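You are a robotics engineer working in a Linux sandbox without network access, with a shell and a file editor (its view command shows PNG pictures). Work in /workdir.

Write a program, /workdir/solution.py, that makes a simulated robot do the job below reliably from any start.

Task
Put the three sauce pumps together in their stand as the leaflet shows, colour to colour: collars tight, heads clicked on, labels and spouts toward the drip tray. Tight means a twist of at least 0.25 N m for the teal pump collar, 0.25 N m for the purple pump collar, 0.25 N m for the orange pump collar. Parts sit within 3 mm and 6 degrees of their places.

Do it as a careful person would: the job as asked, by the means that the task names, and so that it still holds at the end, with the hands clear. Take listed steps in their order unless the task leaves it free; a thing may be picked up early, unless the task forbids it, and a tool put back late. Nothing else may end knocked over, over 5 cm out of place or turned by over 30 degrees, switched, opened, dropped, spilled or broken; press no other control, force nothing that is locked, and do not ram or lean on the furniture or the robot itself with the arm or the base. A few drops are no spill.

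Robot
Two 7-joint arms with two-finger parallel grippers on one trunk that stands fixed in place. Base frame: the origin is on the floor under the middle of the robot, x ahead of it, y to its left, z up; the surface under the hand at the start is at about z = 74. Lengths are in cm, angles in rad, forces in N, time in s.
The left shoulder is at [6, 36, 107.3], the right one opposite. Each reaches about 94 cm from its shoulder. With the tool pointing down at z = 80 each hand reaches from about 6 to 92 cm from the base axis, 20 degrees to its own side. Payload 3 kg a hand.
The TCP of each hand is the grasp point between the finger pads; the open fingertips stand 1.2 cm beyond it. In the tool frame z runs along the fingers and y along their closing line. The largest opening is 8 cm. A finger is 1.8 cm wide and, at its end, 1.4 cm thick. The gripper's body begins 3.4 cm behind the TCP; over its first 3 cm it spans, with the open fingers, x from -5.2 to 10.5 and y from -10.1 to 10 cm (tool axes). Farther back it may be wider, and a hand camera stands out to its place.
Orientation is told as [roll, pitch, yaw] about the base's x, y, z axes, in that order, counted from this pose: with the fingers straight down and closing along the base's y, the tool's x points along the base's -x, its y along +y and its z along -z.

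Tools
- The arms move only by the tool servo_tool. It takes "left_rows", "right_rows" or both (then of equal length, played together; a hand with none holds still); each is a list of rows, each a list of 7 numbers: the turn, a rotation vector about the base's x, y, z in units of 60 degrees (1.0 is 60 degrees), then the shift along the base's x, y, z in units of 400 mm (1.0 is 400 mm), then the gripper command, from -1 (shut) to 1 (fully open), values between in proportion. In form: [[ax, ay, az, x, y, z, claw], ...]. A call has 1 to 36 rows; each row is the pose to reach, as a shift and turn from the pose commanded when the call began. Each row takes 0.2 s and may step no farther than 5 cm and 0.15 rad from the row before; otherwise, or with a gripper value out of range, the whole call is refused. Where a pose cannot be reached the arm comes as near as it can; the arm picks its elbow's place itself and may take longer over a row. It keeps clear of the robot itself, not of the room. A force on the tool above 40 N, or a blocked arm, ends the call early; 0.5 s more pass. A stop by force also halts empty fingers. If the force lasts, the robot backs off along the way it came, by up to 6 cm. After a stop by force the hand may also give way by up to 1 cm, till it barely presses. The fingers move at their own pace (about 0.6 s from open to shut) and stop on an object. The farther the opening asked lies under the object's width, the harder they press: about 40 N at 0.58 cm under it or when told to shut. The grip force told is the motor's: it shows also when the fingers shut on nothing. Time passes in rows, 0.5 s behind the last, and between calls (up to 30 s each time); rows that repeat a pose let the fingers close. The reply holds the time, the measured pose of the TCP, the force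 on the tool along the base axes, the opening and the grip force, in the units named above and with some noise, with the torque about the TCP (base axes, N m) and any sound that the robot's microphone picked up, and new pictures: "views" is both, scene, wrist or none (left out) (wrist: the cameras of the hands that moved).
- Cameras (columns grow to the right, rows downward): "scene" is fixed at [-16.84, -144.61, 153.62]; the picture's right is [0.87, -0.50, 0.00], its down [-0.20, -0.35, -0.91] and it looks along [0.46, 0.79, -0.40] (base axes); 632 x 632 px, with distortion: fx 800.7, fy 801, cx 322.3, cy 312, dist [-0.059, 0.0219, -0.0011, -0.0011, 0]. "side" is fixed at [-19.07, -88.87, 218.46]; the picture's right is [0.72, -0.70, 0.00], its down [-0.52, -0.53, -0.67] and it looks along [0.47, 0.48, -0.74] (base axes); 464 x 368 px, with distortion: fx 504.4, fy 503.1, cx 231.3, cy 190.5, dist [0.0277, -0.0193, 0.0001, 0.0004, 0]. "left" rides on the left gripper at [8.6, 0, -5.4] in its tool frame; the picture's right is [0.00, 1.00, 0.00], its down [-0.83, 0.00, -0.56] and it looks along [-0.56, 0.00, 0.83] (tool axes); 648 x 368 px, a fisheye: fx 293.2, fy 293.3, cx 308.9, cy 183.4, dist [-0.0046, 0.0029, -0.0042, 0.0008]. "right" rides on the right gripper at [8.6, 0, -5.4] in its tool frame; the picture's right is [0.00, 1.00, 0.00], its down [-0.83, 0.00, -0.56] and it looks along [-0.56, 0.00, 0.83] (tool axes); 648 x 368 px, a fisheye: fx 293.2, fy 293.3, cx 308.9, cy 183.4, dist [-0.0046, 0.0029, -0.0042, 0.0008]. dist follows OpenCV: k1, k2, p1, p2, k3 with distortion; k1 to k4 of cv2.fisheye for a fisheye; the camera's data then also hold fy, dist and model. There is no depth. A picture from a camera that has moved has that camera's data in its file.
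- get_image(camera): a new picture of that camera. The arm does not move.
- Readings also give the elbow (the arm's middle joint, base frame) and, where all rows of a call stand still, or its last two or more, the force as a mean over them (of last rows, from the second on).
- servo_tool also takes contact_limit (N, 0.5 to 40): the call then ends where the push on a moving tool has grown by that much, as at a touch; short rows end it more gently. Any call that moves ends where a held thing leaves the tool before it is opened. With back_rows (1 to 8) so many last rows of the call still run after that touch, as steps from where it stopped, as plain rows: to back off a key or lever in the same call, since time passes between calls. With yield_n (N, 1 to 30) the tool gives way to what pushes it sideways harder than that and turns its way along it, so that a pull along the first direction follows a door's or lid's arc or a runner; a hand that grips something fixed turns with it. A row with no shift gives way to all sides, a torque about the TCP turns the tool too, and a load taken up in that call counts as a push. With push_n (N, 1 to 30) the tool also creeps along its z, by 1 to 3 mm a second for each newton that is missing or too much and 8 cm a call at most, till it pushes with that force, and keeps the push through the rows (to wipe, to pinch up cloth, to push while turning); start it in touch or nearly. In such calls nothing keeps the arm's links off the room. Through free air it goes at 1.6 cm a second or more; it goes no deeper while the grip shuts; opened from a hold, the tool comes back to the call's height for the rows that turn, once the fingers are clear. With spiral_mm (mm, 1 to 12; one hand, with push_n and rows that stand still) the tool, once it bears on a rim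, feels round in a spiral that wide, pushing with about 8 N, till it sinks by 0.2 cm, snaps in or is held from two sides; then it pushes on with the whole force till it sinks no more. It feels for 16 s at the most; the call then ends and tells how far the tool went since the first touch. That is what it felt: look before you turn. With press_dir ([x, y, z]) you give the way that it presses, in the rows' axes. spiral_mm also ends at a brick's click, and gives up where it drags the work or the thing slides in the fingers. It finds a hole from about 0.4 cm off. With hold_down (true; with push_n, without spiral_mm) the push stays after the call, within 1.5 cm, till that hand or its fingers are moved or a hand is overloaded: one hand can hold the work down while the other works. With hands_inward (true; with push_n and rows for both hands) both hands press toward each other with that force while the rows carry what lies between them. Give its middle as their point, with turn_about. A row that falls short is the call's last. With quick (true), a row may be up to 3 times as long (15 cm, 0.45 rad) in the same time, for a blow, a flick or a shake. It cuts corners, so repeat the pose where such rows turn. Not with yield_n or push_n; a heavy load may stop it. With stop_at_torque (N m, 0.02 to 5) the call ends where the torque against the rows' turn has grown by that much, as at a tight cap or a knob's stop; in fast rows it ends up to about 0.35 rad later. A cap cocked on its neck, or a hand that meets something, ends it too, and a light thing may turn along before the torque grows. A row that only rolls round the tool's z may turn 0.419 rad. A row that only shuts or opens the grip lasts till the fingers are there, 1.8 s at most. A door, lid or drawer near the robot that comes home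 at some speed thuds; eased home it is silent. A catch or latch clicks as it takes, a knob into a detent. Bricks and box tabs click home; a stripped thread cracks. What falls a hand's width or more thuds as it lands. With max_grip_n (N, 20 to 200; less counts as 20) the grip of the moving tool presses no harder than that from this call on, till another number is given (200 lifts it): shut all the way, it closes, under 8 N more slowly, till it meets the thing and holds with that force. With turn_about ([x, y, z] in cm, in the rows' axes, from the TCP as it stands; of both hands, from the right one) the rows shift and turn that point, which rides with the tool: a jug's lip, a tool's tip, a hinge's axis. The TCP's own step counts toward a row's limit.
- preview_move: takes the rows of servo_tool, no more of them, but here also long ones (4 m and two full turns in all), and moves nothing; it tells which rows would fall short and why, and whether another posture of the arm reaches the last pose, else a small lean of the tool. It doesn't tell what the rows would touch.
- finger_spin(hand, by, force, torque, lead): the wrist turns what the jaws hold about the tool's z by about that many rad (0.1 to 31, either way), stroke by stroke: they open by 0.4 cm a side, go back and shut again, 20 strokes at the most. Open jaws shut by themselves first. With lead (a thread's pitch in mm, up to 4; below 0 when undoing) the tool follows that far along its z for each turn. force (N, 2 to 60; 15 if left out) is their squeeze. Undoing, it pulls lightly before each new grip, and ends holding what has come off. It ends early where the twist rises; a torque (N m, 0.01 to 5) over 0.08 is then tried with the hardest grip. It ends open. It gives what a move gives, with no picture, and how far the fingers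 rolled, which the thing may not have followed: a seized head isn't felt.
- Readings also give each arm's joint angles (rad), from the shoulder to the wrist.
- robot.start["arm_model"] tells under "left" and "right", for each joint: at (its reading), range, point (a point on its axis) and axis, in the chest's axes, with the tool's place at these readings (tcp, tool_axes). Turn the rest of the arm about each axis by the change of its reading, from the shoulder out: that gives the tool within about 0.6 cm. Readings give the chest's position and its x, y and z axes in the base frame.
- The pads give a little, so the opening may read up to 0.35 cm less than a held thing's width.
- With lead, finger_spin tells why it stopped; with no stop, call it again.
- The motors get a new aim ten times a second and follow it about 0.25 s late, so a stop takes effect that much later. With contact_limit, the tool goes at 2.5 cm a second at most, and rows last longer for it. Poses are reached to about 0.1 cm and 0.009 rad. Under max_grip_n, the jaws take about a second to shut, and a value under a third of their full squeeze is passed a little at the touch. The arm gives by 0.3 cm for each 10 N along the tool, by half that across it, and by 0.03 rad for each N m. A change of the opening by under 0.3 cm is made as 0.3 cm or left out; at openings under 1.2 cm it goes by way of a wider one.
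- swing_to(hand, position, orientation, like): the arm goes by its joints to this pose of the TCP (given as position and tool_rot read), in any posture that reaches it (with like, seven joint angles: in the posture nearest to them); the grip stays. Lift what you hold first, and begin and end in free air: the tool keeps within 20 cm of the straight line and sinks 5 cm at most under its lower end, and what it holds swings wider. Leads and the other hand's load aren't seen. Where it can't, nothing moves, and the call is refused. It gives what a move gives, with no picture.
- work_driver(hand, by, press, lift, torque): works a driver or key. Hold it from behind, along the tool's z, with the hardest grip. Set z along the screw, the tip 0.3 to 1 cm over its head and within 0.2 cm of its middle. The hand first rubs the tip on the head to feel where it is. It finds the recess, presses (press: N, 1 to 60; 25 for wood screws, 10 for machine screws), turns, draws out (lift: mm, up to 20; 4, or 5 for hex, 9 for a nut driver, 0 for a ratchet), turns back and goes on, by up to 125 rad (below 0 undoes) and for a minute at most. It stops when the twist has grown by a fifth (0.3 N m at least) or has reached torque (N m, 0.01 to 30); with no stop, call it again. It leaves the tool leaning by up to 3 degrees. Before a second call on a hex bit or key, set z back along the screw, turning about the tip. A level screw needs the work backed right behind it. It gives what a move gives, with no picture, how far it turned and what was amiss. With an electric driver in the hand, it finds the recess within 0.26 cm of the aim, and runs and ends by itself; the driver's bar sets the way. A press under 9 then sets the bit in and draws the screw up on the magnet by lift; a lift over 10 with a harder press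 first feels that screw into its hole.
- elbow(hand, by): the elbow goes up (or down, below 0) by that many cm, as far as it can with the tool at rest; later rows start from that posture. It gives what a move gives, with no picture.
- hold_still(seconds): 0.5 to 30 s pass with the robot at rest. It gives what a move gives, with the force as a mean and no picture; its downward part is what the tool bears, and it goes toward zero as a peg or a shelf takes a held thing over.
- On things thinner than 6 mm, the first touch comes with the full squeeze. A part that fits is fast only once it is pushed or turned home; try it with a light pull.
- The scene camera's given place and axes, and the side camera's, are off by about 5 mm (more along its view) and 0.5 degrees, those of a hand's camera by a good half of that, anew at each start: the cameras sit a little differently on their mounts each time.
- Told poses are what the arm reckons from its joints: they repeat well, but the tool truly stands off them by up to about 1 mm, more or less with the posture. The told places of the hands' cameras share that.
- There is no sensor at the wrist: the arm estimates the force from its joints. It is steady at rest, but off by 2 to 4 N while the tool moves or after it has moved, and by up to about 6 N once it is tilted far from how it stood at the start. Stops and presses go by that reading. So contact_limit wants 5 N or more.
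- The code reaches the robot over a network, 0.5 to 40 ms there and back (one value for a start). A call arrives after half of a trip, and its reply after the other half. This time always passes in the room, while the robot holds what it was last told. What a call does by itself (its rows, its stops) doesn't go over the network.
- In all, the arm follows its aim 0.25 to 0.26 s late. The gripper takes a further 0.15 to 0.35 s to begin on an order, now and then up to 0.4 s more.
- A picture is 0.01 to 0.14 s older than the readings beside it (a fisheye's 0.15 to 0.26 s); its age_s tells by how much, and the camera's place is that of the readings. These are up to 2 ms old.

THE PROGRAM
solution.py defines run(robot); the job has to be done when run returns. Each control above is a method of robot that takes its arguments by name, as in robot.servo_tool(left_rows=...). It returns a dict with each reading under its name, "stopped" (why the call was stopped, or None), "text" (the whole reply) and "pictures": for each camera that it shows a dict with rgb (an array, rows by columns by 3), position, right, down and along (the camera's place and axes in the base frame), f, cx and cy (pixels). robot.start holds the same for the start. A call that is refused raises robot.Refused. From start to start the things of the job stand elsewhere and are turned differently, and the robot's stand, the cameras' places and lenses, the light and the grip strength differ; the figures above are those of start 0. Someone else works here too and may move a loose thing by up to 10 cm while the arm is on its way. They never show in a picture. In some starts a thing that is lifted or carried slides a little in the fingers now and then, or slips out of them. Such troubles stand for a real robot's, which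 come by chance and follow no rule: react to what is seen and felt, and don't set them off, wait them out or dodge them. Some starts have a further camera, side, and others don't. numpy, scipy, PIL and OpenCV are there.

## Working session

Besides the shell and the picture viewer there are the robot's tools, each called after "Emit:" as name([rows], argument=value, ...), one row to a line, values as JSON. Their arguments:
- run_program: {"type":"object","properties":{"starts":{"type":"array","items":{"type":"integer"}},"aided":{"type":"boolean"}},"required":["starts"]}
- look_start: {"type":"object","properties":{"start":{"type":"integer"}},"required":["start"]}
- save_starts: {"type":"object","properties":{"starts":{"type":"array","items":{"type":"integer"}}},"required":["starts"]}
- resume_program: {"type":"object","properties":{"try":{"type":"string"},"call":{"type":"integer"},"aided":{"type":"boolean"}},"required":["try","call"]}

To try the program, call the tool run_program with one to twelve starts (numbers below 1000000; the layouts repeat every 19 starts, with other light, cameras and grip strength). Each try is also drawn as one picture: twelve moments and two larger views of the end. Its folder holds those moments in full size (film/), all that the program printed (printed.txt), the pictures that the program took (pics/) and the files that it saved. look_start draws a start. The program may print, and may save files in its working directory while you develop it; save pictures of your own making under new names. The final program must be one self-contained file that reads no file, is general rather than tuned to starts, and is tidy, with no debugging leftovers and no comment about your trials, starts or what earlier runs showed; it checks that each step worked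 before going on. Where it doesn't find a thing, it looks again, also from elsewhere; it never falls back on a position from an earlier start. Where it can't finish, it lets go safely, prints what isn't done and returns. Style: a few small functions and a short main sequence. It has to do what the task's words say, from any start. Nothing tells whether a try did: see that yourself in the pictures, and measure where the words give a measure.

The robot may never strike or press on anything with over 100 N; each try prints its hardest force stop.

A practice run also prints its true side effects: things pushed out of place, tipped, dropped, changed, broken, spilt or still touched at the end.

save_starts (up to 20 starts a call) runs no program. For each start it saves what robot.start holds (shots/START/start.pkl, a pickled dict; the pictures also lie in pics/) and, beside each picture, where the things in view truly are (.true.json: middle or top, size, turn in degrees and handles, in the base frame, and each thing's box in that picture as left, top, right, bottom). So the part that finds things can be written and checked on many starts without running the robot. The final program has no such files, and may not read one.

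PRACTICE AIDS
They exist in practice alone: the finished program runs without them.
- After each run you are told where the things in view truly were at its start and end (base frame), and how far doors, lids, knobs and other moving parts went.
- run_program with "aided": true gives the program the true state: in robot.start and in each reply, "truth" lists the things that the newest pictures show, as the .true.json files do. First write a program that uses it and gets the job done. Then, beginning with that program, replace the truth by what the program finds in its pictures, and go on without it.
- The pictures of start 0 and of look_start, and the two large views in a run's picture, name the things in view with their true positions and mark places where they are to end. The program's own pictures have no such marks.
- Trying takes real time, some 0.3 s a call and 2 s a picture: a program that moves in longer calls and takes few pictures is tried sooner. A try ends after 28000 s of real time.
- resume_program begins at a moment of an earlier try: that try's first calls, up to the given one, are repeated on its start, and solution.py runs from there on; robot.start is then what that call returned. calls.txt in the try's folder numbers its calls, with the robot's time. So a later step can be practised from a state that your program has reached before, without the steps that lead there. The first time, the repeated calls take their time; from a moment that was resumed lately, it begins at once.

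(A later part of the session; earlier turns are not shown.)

```bash
cd /workdir && ls && wc -l src/*.py && cat src/a_geometry.py src/b_vision.py
```

```text
build.sh
data
dev
final.py
final_033.py
pics
runs
shots
solution.py
src
src_016
src_020
src_023
src_026
src_031
src_032
src_041
start0
tmp
tools.py
  224 src/a_geometry.py
  198 src/b_vision.py
  169 src/c_search.py
  175 src/d_arm.py
  190 src/e_scene.py
  161 src/f_plan.py
  358 src/g_steps.py
 1475 total
"""Assemble three sauce pumps in their stand: tray, bottles, tubes, collars, heads.

Every thing is a set of convex pieces.  Its pose is found by fitting their outline to the pictures of the
hand cameras, and the same pieces keep the hands clear of it.  Lengths are in cm, poses are 4 x 4 matrices.
"""
import itertools
from collections import namedtuple

import cv2
import numpy as np
from scipy import ndimage
from scipy.spatial import ConvexHull
from scipy.spatial.transform import Rotation

TABLE = 74.0
BOARD, RACK_TOP = 1.2, 11.2         # over the table
CRUISE = TABLE + 18.7               # hands and loads travel above this height
CAMERA = np.array([8.6, 0, -5.4])   # in the tool's axes
HOME_JOINTS = [-.27, -.4, 0, 2.55, 0, 1, -.28]
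WRIST_BACK, KNUCKLE = 20.7, 8.8     # from the TCP back to the wrist's joint, and aside to it
TWIST, LEAST_TWIST = .55, .4        # N m; both lie well over the .25 that counts as tight, as the wrist's reading is rough
POCKET_Y = {'orange': -8.5, 'purple': 0.0, 'teal': 8.5}
COLOURS = tuple(POCKET_Y)
SEAT_Z = {'tray': 1.0, 'bottle': 1.0, 'tube': 11.8, 'collar': 10.4, 'head': 14.5}     # in the leaflet's order
ENTRY = {'tray': 1.7, 'bottle': 2.0, 'tube': 8.8, 'collar': 5.4, 'head': 1.3}         # above the seat, where it first meets it
SNUG = {'tray': .14, 'bottle': .28, 'tube': .28, 'collar': .28, 'head': .28}          # above the seat, at which it counts as in
REST = {'collar': .7, 'head': .87}                                                    # above the seat, till it is fastened
SYMMETRY = {'tray': 180, 'bottle': 360, 'tube': 15, 'collar': 15, 'head': 360}        # degrees


# ---------------------------------------------------------------- poses

def shift(x=0.0, y=0.0, z=0.0):
    pose = np.eye(4)
    pose[:3, 3] = x, y, z
    return pose


def spin(vector):
    pose = np.eye(4)
    pose[:3, :3] = cv2.Rodrigues(np.asarray(vector, float))[0]
    return pose


def turn(axes, *degrees):
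    """Turns about the named axes, each about the axis as the turns before have left it."""
    pose = np.eye(4)
    for axis, angle in zip(axes, degrees):
        pose = pose @ spin(np.eye(3)['xyz'.index(axis)] * np.radians(angle))
    return pose


def tool(yaw=0.0, pitch=0.0):
    """A hand with its fingers down; pitch points them away from the camera's side."""
    return turn('zy', yaw, 180 - pitch)


def inverse(pose):
    return np.linalg.inv(pose)


def carry(pose, points):
    return np.asarray(points) @ pose[:3, :3].T + pose[:3, 3]


def rotvec(matrix):
    return Rotation.from_matrix(matrix[:3, :3]).as_rotvec()


def nudged(pose, step):
    """The pose shifted by step[:3] and turned about its origin by step[3:], in its own axes."""
    return pose @ shift(*step[:3]) @ spin(step[3:6])


def offset(start, end):
    """The step that nudges start to end."""
    between = inverse(start) @ end
    return np.r_[between[:3, 3], rotvec(between)]


def tilt(pose):
    return np.degrees(np.arccos(np.clip(pose[2, 2], -1, 1)))


def heading(pose):
    return np.degrees(np.arctan2(pose[1, 0] - pose[0, 1], pose[0, 0] + pose[1, 1]))


def levelled(pose):
    return shift(*pose[:3, 3]) @ turn('z', heading(pose))


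def backed(pose, way, lead=3.0):
    """Where a hand is that far before the pose: it comes straight down, and for the lead along its fingers."""
    return shift(z=max(way - lead, 0)) @ pose @ shift(z=-min(way, lead))


def first(pair):
    return pair[0]


def unit(vectors):
    return vectors / (np.linalg.norm(vectors, axis=-1, keepdims=True) + 1e-12)


def spread(cm, degrees):
    """Expected errors along and about a thing's own axes, as one vector."""
    return np.r_[np.broadcast_to(cm, 3), np.radians(np.broadcast_to(degrees, 3))]


# ---------------------------------------------------------------- shapes
# A thing's origin is the middle of its foot; its label or spout faces -x.

def box(xs, ys, zs):
    return np.array(list(itertools.product(xs, ys, zs)), float)


def ring(z, radius, half_x=0.0, half_y=0.0):
    """A circle, or a rectangle with corners of that radius."""
    angles = np.radians(np.arange(7.5, 360, 15))
    x, y = np.cos(angles), np.sin(angles)
    return np.c_[radius * x + np.sign(x) * max(half_x - radius, 0),
                 radius * y + np.sign(y) * max(half_y - radius, 0), np.full(len(x), z)]


def rod(low, high, radius):
    return np.r_[ring(low, radius), ring(high, radius)]


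def pipe(start, end, radius):
    """A rod between two points of the x-z plane."""
    dx, dz = np.subtract(end, start)
    place = shift(start[0], 0, start[1]) @ turn('y', np.degrees(np.arctan2(dx, dz)))
    return carry(place, rod(0, np.hypot(dx, dz), radius))


BOTTLE = [np.r_[ring(0, .6, 2.3, 2.3), ring(.4, .6, 2.56, 2.56), ring(8.6, .6, 2.56, 2.56), ring(9.2, .6, 2, 2)],
          rod(9.2, 10.8, 1.46)]
LABEL = box([-2.6, -2.58], [-1.87, 1.87], [3.52, 8.0])
BOSS = [rod(0, .2, 1.4), rod(.2, 2, .65)]
STEM = rod(2, 4, .39)
DIP = [rod(-2.7, 0, .85), rod(-8.8, -2.7, .3)]
COLLAR = [rod(0, 2, 1.97)]
COLLAR_HOLE, COLLAR_MOUTH, OVER = ring(2, .78), ring(0, 1.62), shift(z=2) @ turn('x', 180)
HEAD = [rod(0, 1.2, .87), rod(1.2, 2.6, 1.3), pipe((-1, 1.98), (-5.05, 1.85), .38), pipe((-4.9, 1.9), (-5.75, 1.25), .36)]
TRAY = [np.r_[ring(0, .5, 2.35, 11), ring(1.6, .5, 2.35, 11)]]
TRAY_RIM, TRAY_FLOOR = ring(1.52, .45, 2.33, 10.98), ring(.28, .3, 2.09, 10.74)
STAND = [box([-6.9, 6.9], [-12.5, 12.5], [0, 1.4]), box([-1, 6.9], [-12.5, 12.5], [0, 3])]
STAND_TOP = [box([-6.9, -1], [-12.5, 12.5], [1.43]), box([-1], [-12.5, 12.5], [1.43, 3]), box([-1, 6.9], [-12.5, 12.5], [3])]
POCKETS = [box([.35, 5.8], [y - 2.7, y + 2.7], [3]) for y in POCKET_Y.values()]
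STAND_LABELS = {c: [box([-1.02, .27], [y - 2.73, y + 2.73], [2.2, 3.02])] for c, y in POCKET_Y.items()}
RACK = [box([-1.7, 1.7], [-12.2, 12.2], [-1, 0]), box([-1.7, 1.7], [-12.2, -11], [-10, 0]),
        box([-1.7, 1.7], [11, 12.2], [-10, 0])]
RACK_BAR = [box([-1.7, 1.7], [y, y + 3.05], [-1, 0]) for y in np.arange(-12.2, 12, 3.05)]
PARTS_BOARD = [box([-25.1, 4], [-12.1, 12.1], [-RACK_TOP, BOARD - RACK_TOP])]     # from the top of its rack
LEAFLET = [np.r_[box([16.5, 40], [-26, 26], [0]), box([32, 40], [-26, 26], [27])]]
FINGER = [box([-.9, .9], [0, 1.4], [-.6, 1.2]),
          np.r_[box([-.9, .9], [0, 1.4], [-.6]), box([-1.05, 1.05], [.3, 2.6], [-2.2, -3.4])]]
PALM = [np.r_[box([-2.1, 2.1], [-10.2, 10.2], [-3.4, -10.3]), box([-3.2, 3.2], [-3, 3], [-8, -10.3])],
        box([-5.2, -2], [-1.6, 1.6], [-4.3, -8]), box([2, 9], [-.6, .6], [-6.2, -9.8]),
        carry(shift(*CAMERA) @ turn('y', -34), box([-1.25, 1.25], [-1.25, 1.25], [0, -2.5]))]
PALM_FACE = [np.r_[box([-2.2, 2.2], [y, y + 2], [-3.4]), box([-3, 3], [y, y + 2], [-6])] for y in range(-10, 10, 2)]
WRIST = [rod(-27, -10.3, 4.7), box([-3.5, 3.5], [-10, 10], [-11, -15.5])]


def fingers(width):
    return [(piece + [0, width / 2, 0]) * [1, side, 1] for piece in FINGER for side in (1, -1)]


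class Solid:
    """Convex pieces that tell how far points lie outside them."""

    def __init__(self, pieces):
        self.pieces = pieces
        self.planes = [np.unique(ConvexHull(piece).equations.round(4), axis=0) for piece in pieces]
        self.corners = np.concatenate(pieces)
        self.low, self.high = self.corners.min(0), self.corners.max(0)

    def distance(self, points):
        return np.min([(points @ planes[:, :3].T + planes[:, 3]).max(1) for planes in self.planes], axis=0)

    def lattice(self, step, margin=0.0):
        axes = [np.linspace(a - margin, b + margin, int((b - a + 2 * margin) / step) + 2) for a, b in zip(self.low, self.high)]
        return box(*axes)


SOLIDS = {kind: Solid(pieces) for kind, pieces in dict(
    stand=STAND, rack=RACK, board=PARTS_BOARD, leaflet=LEAFLET, tray=TRAY, bottle=BOTTLE, tube=BOSS + [STEM] + DIP,
    collar=COLLAR, head=HEAD).items()}


class Thing:
    def __init__(self, kind, colour=None, pose=None):
        self.kind, self.colour, self.pose = kind, colour, pose
        self.solid = SOLIDS[kind]
        self.views = []                 # the pictures that show it where it is now
        self.labelled = False           # whether it is known on which side a bottle's label is
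        self.fastened = False           # whether a collar has come tight, or a head has clicked on
        self.staged = False             # whether it has been put where it is easy to get at
        self.seated = False

    def __str__(self):
        return f'{self.colour} {self.kind}' if self.colour else self.kind

    @property
    def middle(self):
        return carry(self.pose, (self.solid.low + self.solid.high) / 2)

    @property
    def toppled(self):
        return self.pose is not None and tilt(self.pose) > 55

    def looks(self, rough=False):
        """For each picture channel: its name, the pieces whose outline shows in it, and any that stand before them."""
        if self.kind == 'stand':
            return [('white', STAND_TOP), *STAND_LABELS.items()] if rough else [('grey', STAND_TOP), ('grey', POCKETS)]
        if self.kind == 'tray':
            return [('lines', [TRAY_RIM]), ('lines', [TRAY_FLOOR])]
        if self.kind == 'bottle':
            return [('glass', BOTTLE)] + ([(self.colour, [LABEL])] if self.colour and not rough else [])
        if self.kind == 'tube':
            return [(self.colour, BOSS, STEM), ('grey', [STEM])] + ([('grey', DIP)] if self.toppled else [])
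        return [(self.colour, self.solid.pieces)]


# ---------------------------------------------------------------- pictures

RIM = np.ones((9, 9), np.uint8)     # the margin kept from what hides the view


def glassiness(warm, green):
    """A bottle shows by its label, by its green tinge, and by paling the wood behind it."""
    label = cv2.morphologyEx(np.uint8((green < -.045) | (warm > .68)), cv2.MORPH_OPEN, np.ones((2, 2)))
    label = cv2.morphologyEx(label, cv2.MORPH_CLOSE, np.ones((7, 7)))
    veil = np.clip((.39 - warm) / .1, 0, 1)
    tinge = np.clip((green + .015 * warm - .002) / .033, -.5, 1.4) * veil
    pale = cv2.morphologyEx(np.minimum(veil, np.clip((warm - .09) / .08, 0, 1)), cv2.MORPH_OPEN, np.ones((5, 5)))
    return cv2.GaussianBlur(np.where(label, 1, np.minimum(tinge * (1 - pale) + pale, 1.4)), (0, 0), 1.3)


class View:
    """One picture of a hand's fisheye camera."""

    def __init__(self, picture, arm):
        self.arm = arm
        u, _, vt = np.linalg.svd(np.array([picture['right'], picture['down'], picture['along']], float).T)
        self.told = shift(*picture['position'])
        self.told[:3, :3] = u @ vt
        self.focal = np.array([picture['f'], picture['fy']])
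        self.middle = np.array([picture['cx'], picture['cy']])
        self.lens = np.r_[picture['dist'][::-1], 1.0]
        self.rgb = np.asarray(picture['rgb'])
        self.channels = {}
        self.free = np.zeros(self.rgb.shape[:2], np.uint8)          # 1 where nothing stands in the way
        cv2.circle(self.free, tuple(int(v) for v in self.middle), int(1.07 * self.focal[0]), 1, -1)
        self.free = cv2.erode(self.free, RIM, borderValue=0).astype(np.float32)
        self.mask(arm.pose, fingers(arm.width) + PALM_FACE)

    @property
    def pose(self):
        return self.told @ self.arm.mount

    def project(self, points):
        pose = self.pose
        local = (points - pose[:3, 3]) @ pose[:3, :3]
        radius = np.hypot(local[..., 0], local[..., 1]) + 1e-9
        angle = np.minimum(np.arctan2(radius, local[..., 2]), 1.6)
        return local[..., :2] * (angle * np.polyval(self.lens, angle ** 2) / radius)[..., None] * self.focal + self.middle

    def mask(self, pose, pieces):
        """Leave out what these pieces hide."""
        hidden = np.zeros(self.free.shape, np.uint8)
        for piece in pieces:
            cv2.fillConvexPoly(hidden, cv2.convexHull(self.project(carry(pose, piece)).astype(np.int32)), 1)
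        self.free[cv2.dilate(hidden, RIM) > 0] = 0

    def tints(self):
        """Warmth and greenness, freed of the camera's colour cast by way of the wooden table."""
        red, green, blue = cv2.split(np.log(cv2.GaussianBlur(self.rgb.astype(np.float32), (0, 0), .8) + 5))
        warm, greenish = red - blue, green - .6 * red - .4 * blue
        wood = (self.free > 0) & (warm > .25) & (warm < .7) & (abs(greenish) < .1)
        if wood.sum() < 2000:
            return warm, greenish - .02
        return warm - np.median(warm[wood]) + .44, greenish - np.median(greenish[wood])

    def channel(self, name):
        """How much each pixel looks like the named stuff, from 0 to 1."""
        if name not in self.channels:
            warm, green = self.tints()
            logs = np.log(cv2.GaussianBlur(self.rgb.astype(np.float32), (0, 0), .6) + 10)
            if name == 'glass':
                value = glassiness(warm, green)
            elif name == 'white':
                value = np.minimum((.4 - abs(warm)) / .2, (logs.mean(2) - np.median(logs.mean(2)[self.free > 0]) - .1) / .3)
            elif name == 'lines':
                slope = np.sqrt(sum(cv2.Sobel(logs, -1, k, 1 - k) ** 2 for k in (0, 1)).mean(2)) / 8
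                slope = cv2.GaussianBlur(slope, (0, 0), 1)
                value = np.tanh((slope - np.percentile(slope[self.free > 0], 30)) / .16)
            else:
                value = {'teal': np.minimum((green - .02) / .25, (-warm - 1.1 * green + .05) / .15),
                         'purple': (-green - .04) / .26, 'orange': (warm - .5) / .45,
                         'pale': (.38 - warm) / .15, 'grey': (logs.mean(2) - 2.5) / 3.1}[name]
            self.channels[name] = np.clip(value, 0, 1).astype(np.float32)
        return self.channels[name]

    def sample(self, name, points):
        """The channel's values at these points, and which of them are in sight."""
        pixels = self.project(points).astype(np.float32).reshape(-1, points.shape[-2], 2)
        values, seen = (cv2.remap(image, pixels, None, cv2.INTER_LINEAR).reshape(points.shape[:-1])
                        for image in (self.channel(name), self.free))
        return values, seen > .99


def outline(pieces, before, pose, view, spacing=5.0):
    """Points on the pieces' common outline as the camera sees it, and the outward step of one pixel at each."""
    eye = view.pose[:3, 3]
    rays = [carry(pose, piece) - eye for piece in pieces + before]
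    ahead = unit(unit(np.concatenate(rays)).mean(0))
    right = unit(np.cross(ahead, [.36, .48, .8]))
    plane = np.array([right, np.cross(ahead, right)]).T
    hulls = []
    for ray in rays:
        flat = ray @ plane / np.maximum(ray @ ahead, 1e-3)[:, None]
        corners = ray[cv2.convexHull(flat.astype(np.float32), returnPoints=False)[:, 0]]
        following = np.roll(corners, -1, 0)
        hulls.append((corners, following, unit(np.cross(following, corners))))
    points, normals = [], []
    for k, (corners, following, outward) in enumerate(hulls[:len(pieces)]):
        ends = np.r_[0, np.cumsum(np.linalg.norm(unit(following) - unit(corners), axis=1))] * view.focal[0]
        where = np.interp(np.arange(spacing / 2, ends[-1], spacing), ends, np.arange(len(ends)))
        side = where.astype(int)
        ray = corners[side] + (where - side)[:, None] * (following - corners)[side]
        shows = np.ones(len(ray), bool)
        for other in hulls[:k] + hulls[k + 1:]:
            shows &= ((unit(ray) + outward[side] * 1.5 / view.focal[0]) @ other[2].T).max(1) > 0
        points.append(ray[shows])
        normals.append(outward[side][shows])
    points, normals = np.concatenate(points), np.concatenate(normals)
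    return points + eye, normals * np.linalg.norm(points, axis=1, keepdims=True) / view.focal[0]


def faces(pose, view):
    """Whether the camera sees the front of a bottle's label."""
    return unit(carry(inverse(pose), view.pose[:3, 3]) - LABEL.mean(0))[0] < -.2


def edges(looks, pose, view, reach):
    """Outline points, their normals per pixel, how far out the picture's edge lies, and how clear it is."""
    found = []
    steps = np.arange(-reach - 2, reach + 3.0)
    for name, pieces, *before in looks:
        points, normals = outline(pieces, before, pose, view)
        if not len(points) or pieces[0] is LABEL and not faces(pose, view):
            continue
        values, seen = view.sample(name, points[:, None] + steps[:, None] * normals[:, None])
        if name == 'glass':
            values = ndimage.uniform_filter1d(values, 3, axis=0)
        fall = values[:, :-2] - values[:, 2:]
        fall = {'lines': 1.5 * (values[:, 1:-1] - values.min(1, keepdims=True)), 'grey': np.minimum(abs(fall) * 6, 1.5),
                'glass': fall * 2.5}.get(name, fall * 1.7)
        fall = fall * (seen[:, :-2] & seen[:, 2:])
        best = (fall * np.exp(-(steps[1:-1] / (reach + 1)) ** 2))[:, 1:-1].argmax(1) + 1
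        before, peak, after = (fall[np.arange(len(best)), best + k] for k in (-1, 0, 1))
        fine = np.clip((after - before) / (2 * np.maximum(2 * peak - before - after, 1e-3)), -1, 1)
        keep = seen[:, reach:reach + 5].all(1)
        found.append(np.c_[points, normals / (normals ** 2).sum(1, keepdims=True), steps[best + 1] + fine,
                           np.clip(peak, 0, 1)][keep])
    found = np.concatenate(found or [np.zeros((0, 8))])
    return found[:, :3], found[:, 3:6], found[:, 6], found[:, 7]


def levers(frame, points, normals):
    """How many pixels the outline moves outward for each part of a nudge of that frame."""
    axes = frame[:3, :3]
    return np.c_[normals @ axes, np.cross(points - frame[:3, 3], normals) @ axes]


def robust_step(slopes, misses, weights, known, doubt, scale):
    """Least squares with a prior, in which edges that lie far off count little."""
    step = np.zeros(slopes.shape[1])
    for k in range(3):
        weighted = slopes.T * weights / (1 + ((misses - slopes @ step) / (scale * (2 if k == 0 else 1))) ** 2)
        step = np.linalg.solve(weighted @ slopes + np.diag(doubt ** -2), weighted @ misses + known / doubt ** 2)
    return step


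def fit(looks, pose, views, doubt, reaches=(8, 8, 5, 3, 2, 2), pivot=None, trust=.25, bleed=.25):
    """The pose near the given one whose outline lies best on the pictures' edges.

    The doubt is told in the thing's own axes, or in those of the pivot.
    """
    frame = guess = pose if pivot is None else pivot
    inside = inverse(frame) @ pose
    for reach in reaches:
        points, normals, misses, weights = map(np.concatenate, zip(*(edges(looks, frame @ inside, v, reach) for v in views)))
        slopes = np.c_[levers(frame, points, normals), np.ones(len(points))]
        frame = nudged(frame, robust_step(slopes, misses, trust * weights ** 2, np.r_[offset(frame, guess), 0],
                                          np.r_[doubt, bleed], reach / 2.5))
    return frame @ inside


def support(looks, pose, views):
    """The share of the outline in sight that lies on a clear edge."""
    _, _, misses, weights = map(np.concatenate, zip(*(edges(looks, pose, view, 3) for view in views)))
    return float((np.minimum(weights * 2, 1) * np.exp(-(misses / 2) ** 4)).sum() / (len(misses) + 5))


def calibrate(stand, arm, views):
    """Fit the camera's seat on its mount, together with the stand's place as this arm reckons it."""
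    pose, doubt = stand.pose, np.r_[spread([3, 3, .05], [.1, .1, 5]), spread(.5, .6), .25]
    for reach in (12, 12, 8, 5, 3, 2, 2, 2):
        rows = []
        for view in views:
            points, normals, misses, weights = edges(stand.looks(rough=reach > 3), pose, view, reach)
            rows.append(np.c_[levers(pose, points, normals), -levers(view.pose, points, normals), np.ones(len(points)),
                              misses, weights ** 2 / 4])
        rows = np.concatenate(rows)
        known = np.r_[offset(pose, stand.pose), offset(arm.mount, np.eye(4)), 0]
        step = robust_step(rows[:, :-2], rows[:, -2], rows[:, -1], known, doubt, reach / 2.5)
        pose, arm.mount = nudged(pose, step[:6]), nudged(arm.mount, step[6:12])
    return pose
```

```bash
cd /workdir && cat src/c_search.py src/e_scene.py
```

```text
# ---------------------------------------------------------------- searching

class Volume:
    """How much each cell of a box of space looks like one stuff, over all the pictures that show it."""

    def __init__(self, views, name, low, high, step):
        self.low, self.step, self.taken = np.asarray(low, float), step, []
        axes = [np.arange(a, b, step) for a, b in zip(low, high)]
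        self.points = np.stack(np.meshgrid(*axes, indexing='ij'), -1)
        total, count = 0.0, 0.0
        for view in views:
            values, seen = view.sample(name, self.points.reshape(len(axes[0]), -1, 3))
            total, count = total + values * seen, count + seen
        self.cells = (total / (np.maximum(count, min(3, len(views))) + .3)).reshape(self.points.shape[:3])

    def erase(self, thing, margin):
        local = carry(inverse(thing.pose), self.points)
        near = ((local > thing.solid.low - margin) & (local < thing.solid.high + margin)).all(-1)
        near[near] = thing.solid.distance(local[near]) < margin
        self.cells[near] = 0
        self.taken.append(thing)

    def vacant(self, points):
        """Whether the points lie, for the most part, outside the things that are known already."""
        return all((t.solid.distance(carry(inverse(t.pose), points)) < 0).mean() < .25 for t in self.taken)

    def match(self, solid, probes, weights, turns, size, count, highest):
        """Poses that fill the cells well, best first; their lowest point is at most that high over the table."""
        blob = ndimage.gaussian_filter(self.cells, size / self.step, mode='nearest')
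        blob -= .8 * ndimage.gaussian_filter(blob, np.array([2, 2, 0]) * size / self.step, mode='nearest')
        places = np.array(np.unravel_index(np.argsort(-blob, axis=None)[:12 * count], blob.shape)).T
        middle = probes[weights > 0].mean(0)
        pad = int(np.linalg.norm(probes - middle, axis=1).max() / self.step) + 2
        cells = np.pad(self.cells, pad)
        strides = np.array(cells.strides) // cells.itemsize
        found = []
        for index, turned in enumerate(turns):
            lowest = self.low[2] + places[:, 2] * self.step + carry(turned, solid.corners - middle)[:, 2].min() - TABLE
            chosen = places[(lowest > -1) & (lowest < highest)][:count]
            reach = np.rint(carry(turned, probes - middle) / self.step).astype(int) @ strides
            scores = cells.ravel()[((chosen + pad) @ strides)[:, None] + reach] @ weights
            found.append(np.c_[scores, np.full(len(chosen), index), self.low + chosen * self.step])
        found = np.concatenate(found)
        return (shift(*row[2:]) @ turns[int(row[1])] @ shift(*-middle) for row in found[np.argsort(-found[:, 0])[:20000]])


def probes_of(solid, step, skin, level=None):
    """Points inside a shape, which count for it, and points in a shell around it, which count against it."""
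    points = solid.lattice(step, 2 * skin)
    if level:
        points[:, 2] = level
    distance = solid.distance(points)
    inside, around = points[distance < 0], points[(distance > skin) & (distance < 2 * skin)]
    inside, around = (p[np.random.default_rng(0).permutation(len(p))[:120]] for p in (inside, around))
    return np.r_[inside, around], np.r_[np.full(len(inside), 1 / len(inside)), np.full(len(around), -.7 / len(around))]


def tipped(tilts, rolls):
    """Turns that tip a thing over each way by each tilt, rolled about its own axis."""
    return [turn('zyz', a, t, r) for t in tilts for a in range(0, 360, 12 if t > 45 else 40) for r in rolls]


RIM_PROBES = np.r_[box([-2.3, 2.3], np.arange(-10, 10.1, 1), [1.4]), box(np.arange(-2, 2.1, .5), [-11, 11], [1.4])]
SEARCH = {  # cell size, probes with their weights, upright headings, other turns, blur and number of the places tried
    'stand': (.7, probes_of(SOLIDS['stand'], 1, 1, 1.3), range(0, 360, 5), [], 4, 3000),
    'tray': (.4, (RIM_PROBES, np.full(len(RIM_PROBES), 1 / len(RIM_PROBES))), range(0, 180, 3),
             [turn('zxy', a, *t) for a in range(0, 180, 3) for t in ((-6, 0), (6, 0), (0, -14), (0, 14))], 2.5, 9000),
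    'bottle': (.7, probes_of(SOLIDS['bottle'], .7, .7), range(0, 90, 10), tipped((5, 30, 65, 90), (0, 45)), 2, 1500),
    'collar': (.4, probes_of(SOLIDS['collar'], .35, .5), [0], tipped((5, 30, 60, 90), [0]), .8, 500),
    'head': (.35, probes_of(SOLIDS['head'], .25, .5), range(0, 360, 6),
             tipped((90,), (90, 270)) + tipped((10, 170), (0, 180)), 1, 900),
    'tube': (.35, probes_of(Solid(BOSS), .2, .4), [0], tipped((5, 45, 90), [0]), .5, 600)}


def distinct(poses, solid, count):
    """The first few poses that differ in the space they fill, and no more than three about any one place."""
    chosen, marks, middle = [], solid.corners[::5], solid.corners.mean(0)
    places, reach = np.zeros((0, 3)), .35 * (solid.high - solid.low).max()
    for pose in poses:
        near = np.flatnonzero(np.linalg.norm(places - carry(pose, middle), axis=1) < reach)
        if len(near) < 3 and all(solid.distance(carry(inverse(chosen[k]) @ pose, marks)).max() > .7 for k in near):
            chosen.append(pose)
            places = np.r_[places, [carry(pose, middle)]]
            if len(chosen) == count:
                break
    return chosen


def rested(thing, pose):
    """The pose set flat on the floor that it is near, and how it is then free to move; None if it is not near one."""
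    axis = np.abs(pose[2, :3]).argmax()
    up = pose[:3, axis] * np.sign(pose[2, axis])
    flat = pose.copy()
    flat[:3, :3] = spin(unit(np.cross(up, [0, 0, 1])) * np.arccos(min(up[2], 1)))[:3, :3] @ pose[:3, :3]
    middle = thing.solid.corners.mean(0)
    flat[:3, 3] += carry(pose, middle) - carry(flat, middle)
    gaps = [floor - carry(flat, thing.solid.corners)[:, 2].min() for floor in (TABLE, TABLE + BOARD)]
    if thing.kind == 'tube':
        gaps = [TABLE + RACK_TOP - flat[2, 3]]
    gap = min(gaps, key=abs)
    if up[2] > .95 and abs(gap) < .9 and (axis == 2 or thing.kind == 'bottle'):
        level = np.arange(3) == axis
        return shift(z=gap) @ flat, spread(np.where(level, .01, 1), np.where(level, 20, .1))


def refine(thing, pose, views, rough=False, reaches=(8, 5, 3, 2, 2)):
    """The support and pose of the best fit nearby; lying flat on a floor is the likelier."""
    looks = Thing(thing.kind, thing.colour, pose).looks(rough)
    free = fit(looks, pose, views, spread(1, 15), reaches)
    found = [(support(looks, free, views) - .04, free)]
    resting = rested(thing, free) or rested(thing, pose)
    if resting:
        flat = fit(looks, resting[0], views, resting[1], reaches)
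        found.append((support(looks, flat, views), flat))
    return max(found, key=first)


def variants(thing, pose):
    """Poses that a fit may have mistaken for this one."""
    middle = shift(*(thing.solid.low + thing.solid.high) / 2)
    turns = [turn(axis, angle) for axis in 'xy' for angle in (-9, 9)] + [shift(z=-.4), shift(z=.4)]
    turns += {'bottle': [turn('z', 30), turn('z', -30)] + [shift(z=z) @ turn('x', 180) for z in (-1, -2.2)],
              'stand': [turn('z', 180)]}.get(thing.kind, [])
    lying = [shift(*carry(pose, [0, 0, .6])) @ turn('zy', yaw, 85) @ shift(z=-.6)
             for yaw in range(0, 360, 20) if thing.kind == 'tube']
    return [pose @ middle @ t @ inverse(middle) for t in turns] + lying


def search(thing, views, low, high, others):
    """The support and pose of the thing's best match in that box of space."""
    step, (probes, weights), headings, other_turns, size, places = SEARCH[thing.kind]
    volume = Volume(views, thing.looks(True)[0][0], low, high, step)
    for other in others:
        volume.erase(other, .6)
    highest = 3.3 if thing.kind in ('stand', 'tray', 'bottle') else 20
    poses = [pose for turns, count in (([turn('z', a) for a in headings], 8), (other_turns, 9)) if turns
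             for pose in distinct(volume.match(thing.solid, probes, weights, turns, size, places, highest), thing.solid, count)]
    found = [refine(thing, pose, views, True, (12, 8, 8, 5, 3, 2)) for pose in poses]
    for count in (3, 1, 0):
        found = [pair for pair in found if volume.vacant(carry(pair[1], probes[weights > 0]))] or [(0, shift(*low))]
        found.sort(key=first, reverse=True)
        if tilt(found[0][1]) < 1 and found[0][0] > .6:
            break
        places = [carry(pose, probes[weights > 0].mean(0)) for _, pose in found]
        leaders = [pose for k, (_, pose) in enumerate(found) if all(np.linalg.norm(places[k] - p) > 3 for p in places[:k])]
        found += [refine(thing, variant, views, True) for pose in leaders[:count] for variant in variants(thing, pose)]
    return found[0]


def right_way_up(pose, views):
    """A collar's pose, turned over if need be: its top has the small hole, and its foot the wide mouth."""
    def shown(pose):
        return sum(support([('grey', [rim])], pose, [view]) for rim, side in ((COLLAR_HOLE, 1), (COLLAR_MOUTH, -1))
                   for view in views if side * unit(carry(inverse(pose), view.pose[:3, 3]))[2] > .35)
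    return max(pose, pose @ OVER, key=shown)


def read_label(pose, views):
    """For a bottle: how well a label shows, its colour, and the pose turned so that the label faces -x."""
    found = [(0.0, None, pose)]
    patch = box([-2.62], np.linspace(-1.6, 1.6, 7), np.linspace(3.6, 7.6, 9))
    for quarter in range(0, 360, 90):
        turned = pose @ turn('z', quarter)
        for colour in COLOURS:
            samples = [view.sample(colour, carry(turned, patch)[None]) for view in views if faces(turned, view)]
            shown = sum(np.minimum(values * 2.5, 1)[seen].sum() for values, seen in samples)
            found.append((shown / (sum(seen.sum() for _, seen in samples) + 15), colour, turned))
    return max(found, key=first)


# ---------------------------------------------------------------- the scene

AROUND = (180, 108, 36, -36, -108)
FOUND = {'stand': .55, 'tray': .5, 'bottle': .48, 'tube': .45, 'collar': .62, 'head': .62}


class Scene:
    def __init__(self, robot):
        self.right, self.left = self.arms = Arm(robot, 'right'), Arm(robot, 'left')
        self.stand, self.rack, self.leaflet = Thing('stand'), Thing('rack'), Thing('leaflet')
        self.parts = [Thing('tray')] + [Thing('bottle') for _ in COLOURS]
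        self.parts += [Thing(kind, colour) for kind in ('tube', 'collar', 'head') for colour in COLOURS]

    def every(self, *kinds):
        return [part for kind in kinds for part in self.parts if part.kind == kind]

    def part(self, kind, colour):
        return next(part for part in self.every(kind) if part.colour == colour)

    def known(self, but=None):
        return [t for t in (self.stand, self.rack, self.leaflet, *self.parts) if t.pose is not None and t is not but]

    def seat(self, part, stand=None):
        """Where the part belongs."""
        x, y = (-3.55, 0) if part.kind == 'tray' else (3.1, POCKET_Y[part.colour])
        return (self.stand.pose if stand is None else stand) @ shift(x, y, SEAT_Z[part.kind])

    def at_seat(self, part, above=0.0, aside=.4, lean=4.5, askew=4.0):
        """Whether the part is seen to be where it belongs, within these bounds in cm and degrees."""
        if not part.views or part.kind == 'bottle' and not part.labelled:
            return False
        miss, period = inverse(self.seat(part, part.views[-1].arm.stand)) @ part.pose, SYMMETRY[part.kind]
        twist = abs((heading(miss) + period / 2) % period - period / 2) if period > 90 else 0
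        placed = np.hypot(*miss[:2, 3]) < aside and -.4 < miss[2, 3] < above + SNUG[part.kind]
        return placed and tilt(miss) < lean and twist <= askew

    def perched(self, part):
        """Whether a collar or head is on its pump, so that it needs no more than setting straight and fastening."""
        return part.kind in REST and self.at_seat(part, REST[part.kind] + .2, 3, 14, 180)

    def use(self, arm):
        """Get the other arm out of the way, and this arm's elbow up if it has swung aside or round."""
        for other in self.arms:
            if other is not arm and np.linalg.norm(offset(other.pose, other.home)[:3]) > 2:
                other.travel(other.home)
        if abs(arm.swivel) > 1.5:
            arm.travel(arm.home)
            arm.call('swing_to', hand=arm.name, position=arm.home[:3, 3].tolist(), orientation=[0, 0, 0], like=HOME_JOINTS)
            log('   unwound', arm.swivel)
        elif abs(arm.swivel) > .7:
            arm.call('elbow', hand=arm.name, by=30)
            log('   elbow', arm.swivel)
        return arm

    def viewpoint(self, arm, target, azimuth, distance):
        """A pose from which the camera looks down at the target, from that side as far as the arm gets there."""
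        for elevation, aside in itertools.product((56, 64, 72, 80, 90), (0, 30, -30)):
            camera = carry(shift(*target) @ turn('zy', azimuth + aside, -elevation), [distance, 0, 0])
            pose = arm.lifted(shift(*camera) @ tool(azimuth + aside + 180, 60 - elevation) @ shift(*-CAMERA))
            if arm.spare(pose) > 1 and clearance(carry(pose, hand_skin(8)), self.known()) > 1.5:
                return pose

    def survey(self, target, distance, azimuths, arm=None):
        """Pictures of a place from several sides."""
        arm = arm or (self.left if target[1] > 0 else self.right)
        poses = [self.viewpoint(arm, target, azimuth, distance) for azimuth in azimuths]
        poses = sorted((pose for pose in poses if pose is not None), key=lambda pose: arm.split(pose)[1])
        if not poses:
            raise Trouble('no view of that place is within reach')
        if arm.split(arm.pose)[1] > arm.split(poses[len(poses) // 2])[1]:
            poses.reverse()
        arm.opening, views = 8.0, []
        for pose in poses:
            self.use(arm).travel(pose)
            views.append(arm.look())
        return views

    def find_stand(self, views):
        for centre in ((65, 0), (65, 25), (65, -25), None):
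            score, pose = search(self.stand, views, [35, -50, TABLE + .6], [95, 50, TABLE + 2.1], [])
            log('stand', round(score, 2), err(self.stand, pose))
            if score > FOUND['stand']:
                self.stand.pose = shift(*pose[:2, 3], TABLE) @ turn('z', heading(pose))
                return
            if centre:
                views = self.survey([*centre, TABLE], 36, (180, 130, -130))
        raise Trouble('the stand is not to be seen')

    def calibrate(self, arm):
        views = self.survey(self.stand.middle, 24, (180, 100, -100, 20 * arm.side), arm)
        self.stand.pose = arm.stand = levelled(calibrate(self.stand, arm, views))
        log('calibrated', arm.name, err(self.stand), offset(np.eye(4), arm.mount) * [1, 1, 1, 57, 57, 57], support(self.stand.looks(), self.stand.pose, views))

    def sight_stand(self, views):
        """The stand's pose in these pictures; both arms follow it if it has been pushed along."""
        was, looks = views[-1].arm.stand, self.stand.looks()
        steps, degrees = ((0, -.6, .6), 1.5) if len(views) > 1 else ((0,), .2)
        poses = [fit(looks, was @ shift(x, y), views, spread([.2, .2, .02], [.03, .03, degrees]), (5, 3, 2, 2))
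                 for x in steps for y in steps]
        score, pose = max(((support(looks, pose, views), pose) for pose in poses), key=first)
        pose = shift(*pose[:2, 3], TABLE) @ turn('z', heading(pose))
        log('   stand', round(score, 2), err(self.stand, pose))
        if score > FOUND['stand'] and abs(carry(pose, STAND[0]) - carry(was, STAND[0])).max() > .2:
            log('   drift', offset(was, pose))
            for arm in self.arms:
                self.stand.pose = arm.stand = pose @ inverse(was) @ arm.stand
        return pose

    def match(self, part, views, centre, radius):
        top = {'tray': 4.5, 'bottle': 13.5, 'tube': 15}.get(part.kind, 6)
        if np.linalg.norm(centre[:2] - self.stand.middle[:2]) < radius + 8:
            top = max(top, SEAT_Z[part.kind] + part.solid.high[2] + 1)
        return search(part, views, [*centre[:2] - radius, TABLE], [*centre[:2] + radius, TABLE + top], self.known(part))

    def scan(self, parts, centre, radius):
        """Look for the parts around that place, and again from nearer where a match is doubtful."""
        views = self.survey([*centre[:2], TABLE + 4], 18 + .65 * radius, AROUND)
        for part in parts:
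            shown, (score, pose) = views, self.match(part, views, centre, radius)
            log('scan', part, round(score, 2), err(part, pose))
            if FOUND[part.kind] * .6 < score and (score < FOUND[part.kind] + .1 or tilt(pose) > 3):
                middle = carry(pose, part.solid.corners.mean(0))
                shown = self.survey(middle, 24, (180, 90, 0, -90))
                score, pose = max(self.match(part, shown, middle, 4 + (part.solid.high - part.solid.low).max() / 2),
                                  refine(part, pose, shown, True), key=first)
                log('  near', part, round(score, 2), err(part, pose))
            if score > FOUND[part.kind]:
                part.pose, part.views = right_way_up(pose, shown) if part.kind == 'collar' else pose, shown

    def inspect(self, part, views):
        """Refit a part in the stand; tell whether the pictures show it there."""
        pose = fit(part.looks(), part.pose, views, spread(1, 15))
        score = support(part.looks(), pose, views)
        log('inspect', part, round(score, 2), err(part, pose))
        part.pose, part.views = (pose, views) if score > FOUND[part.kind] else (part.pose, [])
        return bool(part.views)

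    def find(self, part):
        """Look where the part was last, then around that place, then all over the table."""
        places = [(carry(self.stand.pose, [x, y, 0]), 26) for x, y in ((-6, 0), (-2, 32), (-2, -30), (-25, 20), (-25, -20))]
        if part.pose is not None:
            if np.linalg.norm((part.pose - self.stand.pose)[:2, 3]) < 11 and part.pose[2, 3] < TABLE + SEAT_Z[part.kind] + 2:
                views = self.survey(part.middle, 22, (180, 110, -110))
                self.sight_stand(views)
                if self.inspect(part, views):
                    return
            last = part.middle
            places = [(last, 14 + 9 * (part.kind == 'tray'))] + sorted(places, key=lambda p: np.linalg.norm(p[0] - last))
        part.pose, part.labelled, part.staged = None, False, False
        for centre, radius in places:
            self.scan([part], centre, radius)
            if part.views:
                return
        raise Trouble(f'the {part} is not to be seen')

    def identify(self, bottle):
        """Find the bottle's label, looking at each of its sides if need be."""
        score, colour, pose = read_label(bottle.pose, bottle.views)
        if score < .55:
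            bottle.views = bottle.views + self.survey(bottle.middle, 22, heading(bottle.pose) + np.arange(0, 360, 90))
            score, colour, pose = read_label(refine(bottle, bottle.pose, bottle.views, True)[1], bottle.views)
        log('label', colour, round(score, 2))
        namesakes = [other for other in self.every('bottle') if other is not bottle and other.colour == colour]
        if score > .3 and not any(other.seated for other in namesakes):
            for other in namesakes:
                other.colour, other.pose, other.views, other.labelled = bottle.colour, None, [], False
            bottle.colour, bottle.pose, bottle.labelled = colour, pose, True

    def place_rack(self):
        """The rack stands under the tubes that hang in it."""
        tubes = [tube.pose[:3, 3] for tube in self.every('tube') if tube.views and tube.pose[2, 3] > TABLE + 9]
        if len(tubes) > 1:
            along = np.linalg.svd(tubes - np.mean(tubes, axis=0))[2][0]
            dx, dy, _ = along * np.sign(along @ self.stand.pose[:3, 1])
            self.rack.pose = shift(*np.mean(tubes, axis=0)) @ turn('z', np.degrees(np.arctan2(dy, dx)) - 90)

    def explore(self):
        """Find the stand, and with each hand's camera the parts on its side of the stand."""
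        self.find_stand([arm.look() for arm in self.arms])
        self.leaflet.pose = self.stand.pose
        self.calibrate(self.right)
        self.scan(self.every('collar', 'head', 'tube'), carry(self.stand.pose, [0, -30, 0]), 22)
        self.place_rack()
        self.calibrate(self.left)
        self.scan(self.every('bottle', 'tray'), carry(self.stand.pose, [-2, 32, 0]), 26)
        for bottle in self.every('bottle'):
            if bottle.views:
                self.identify(bottle)
```

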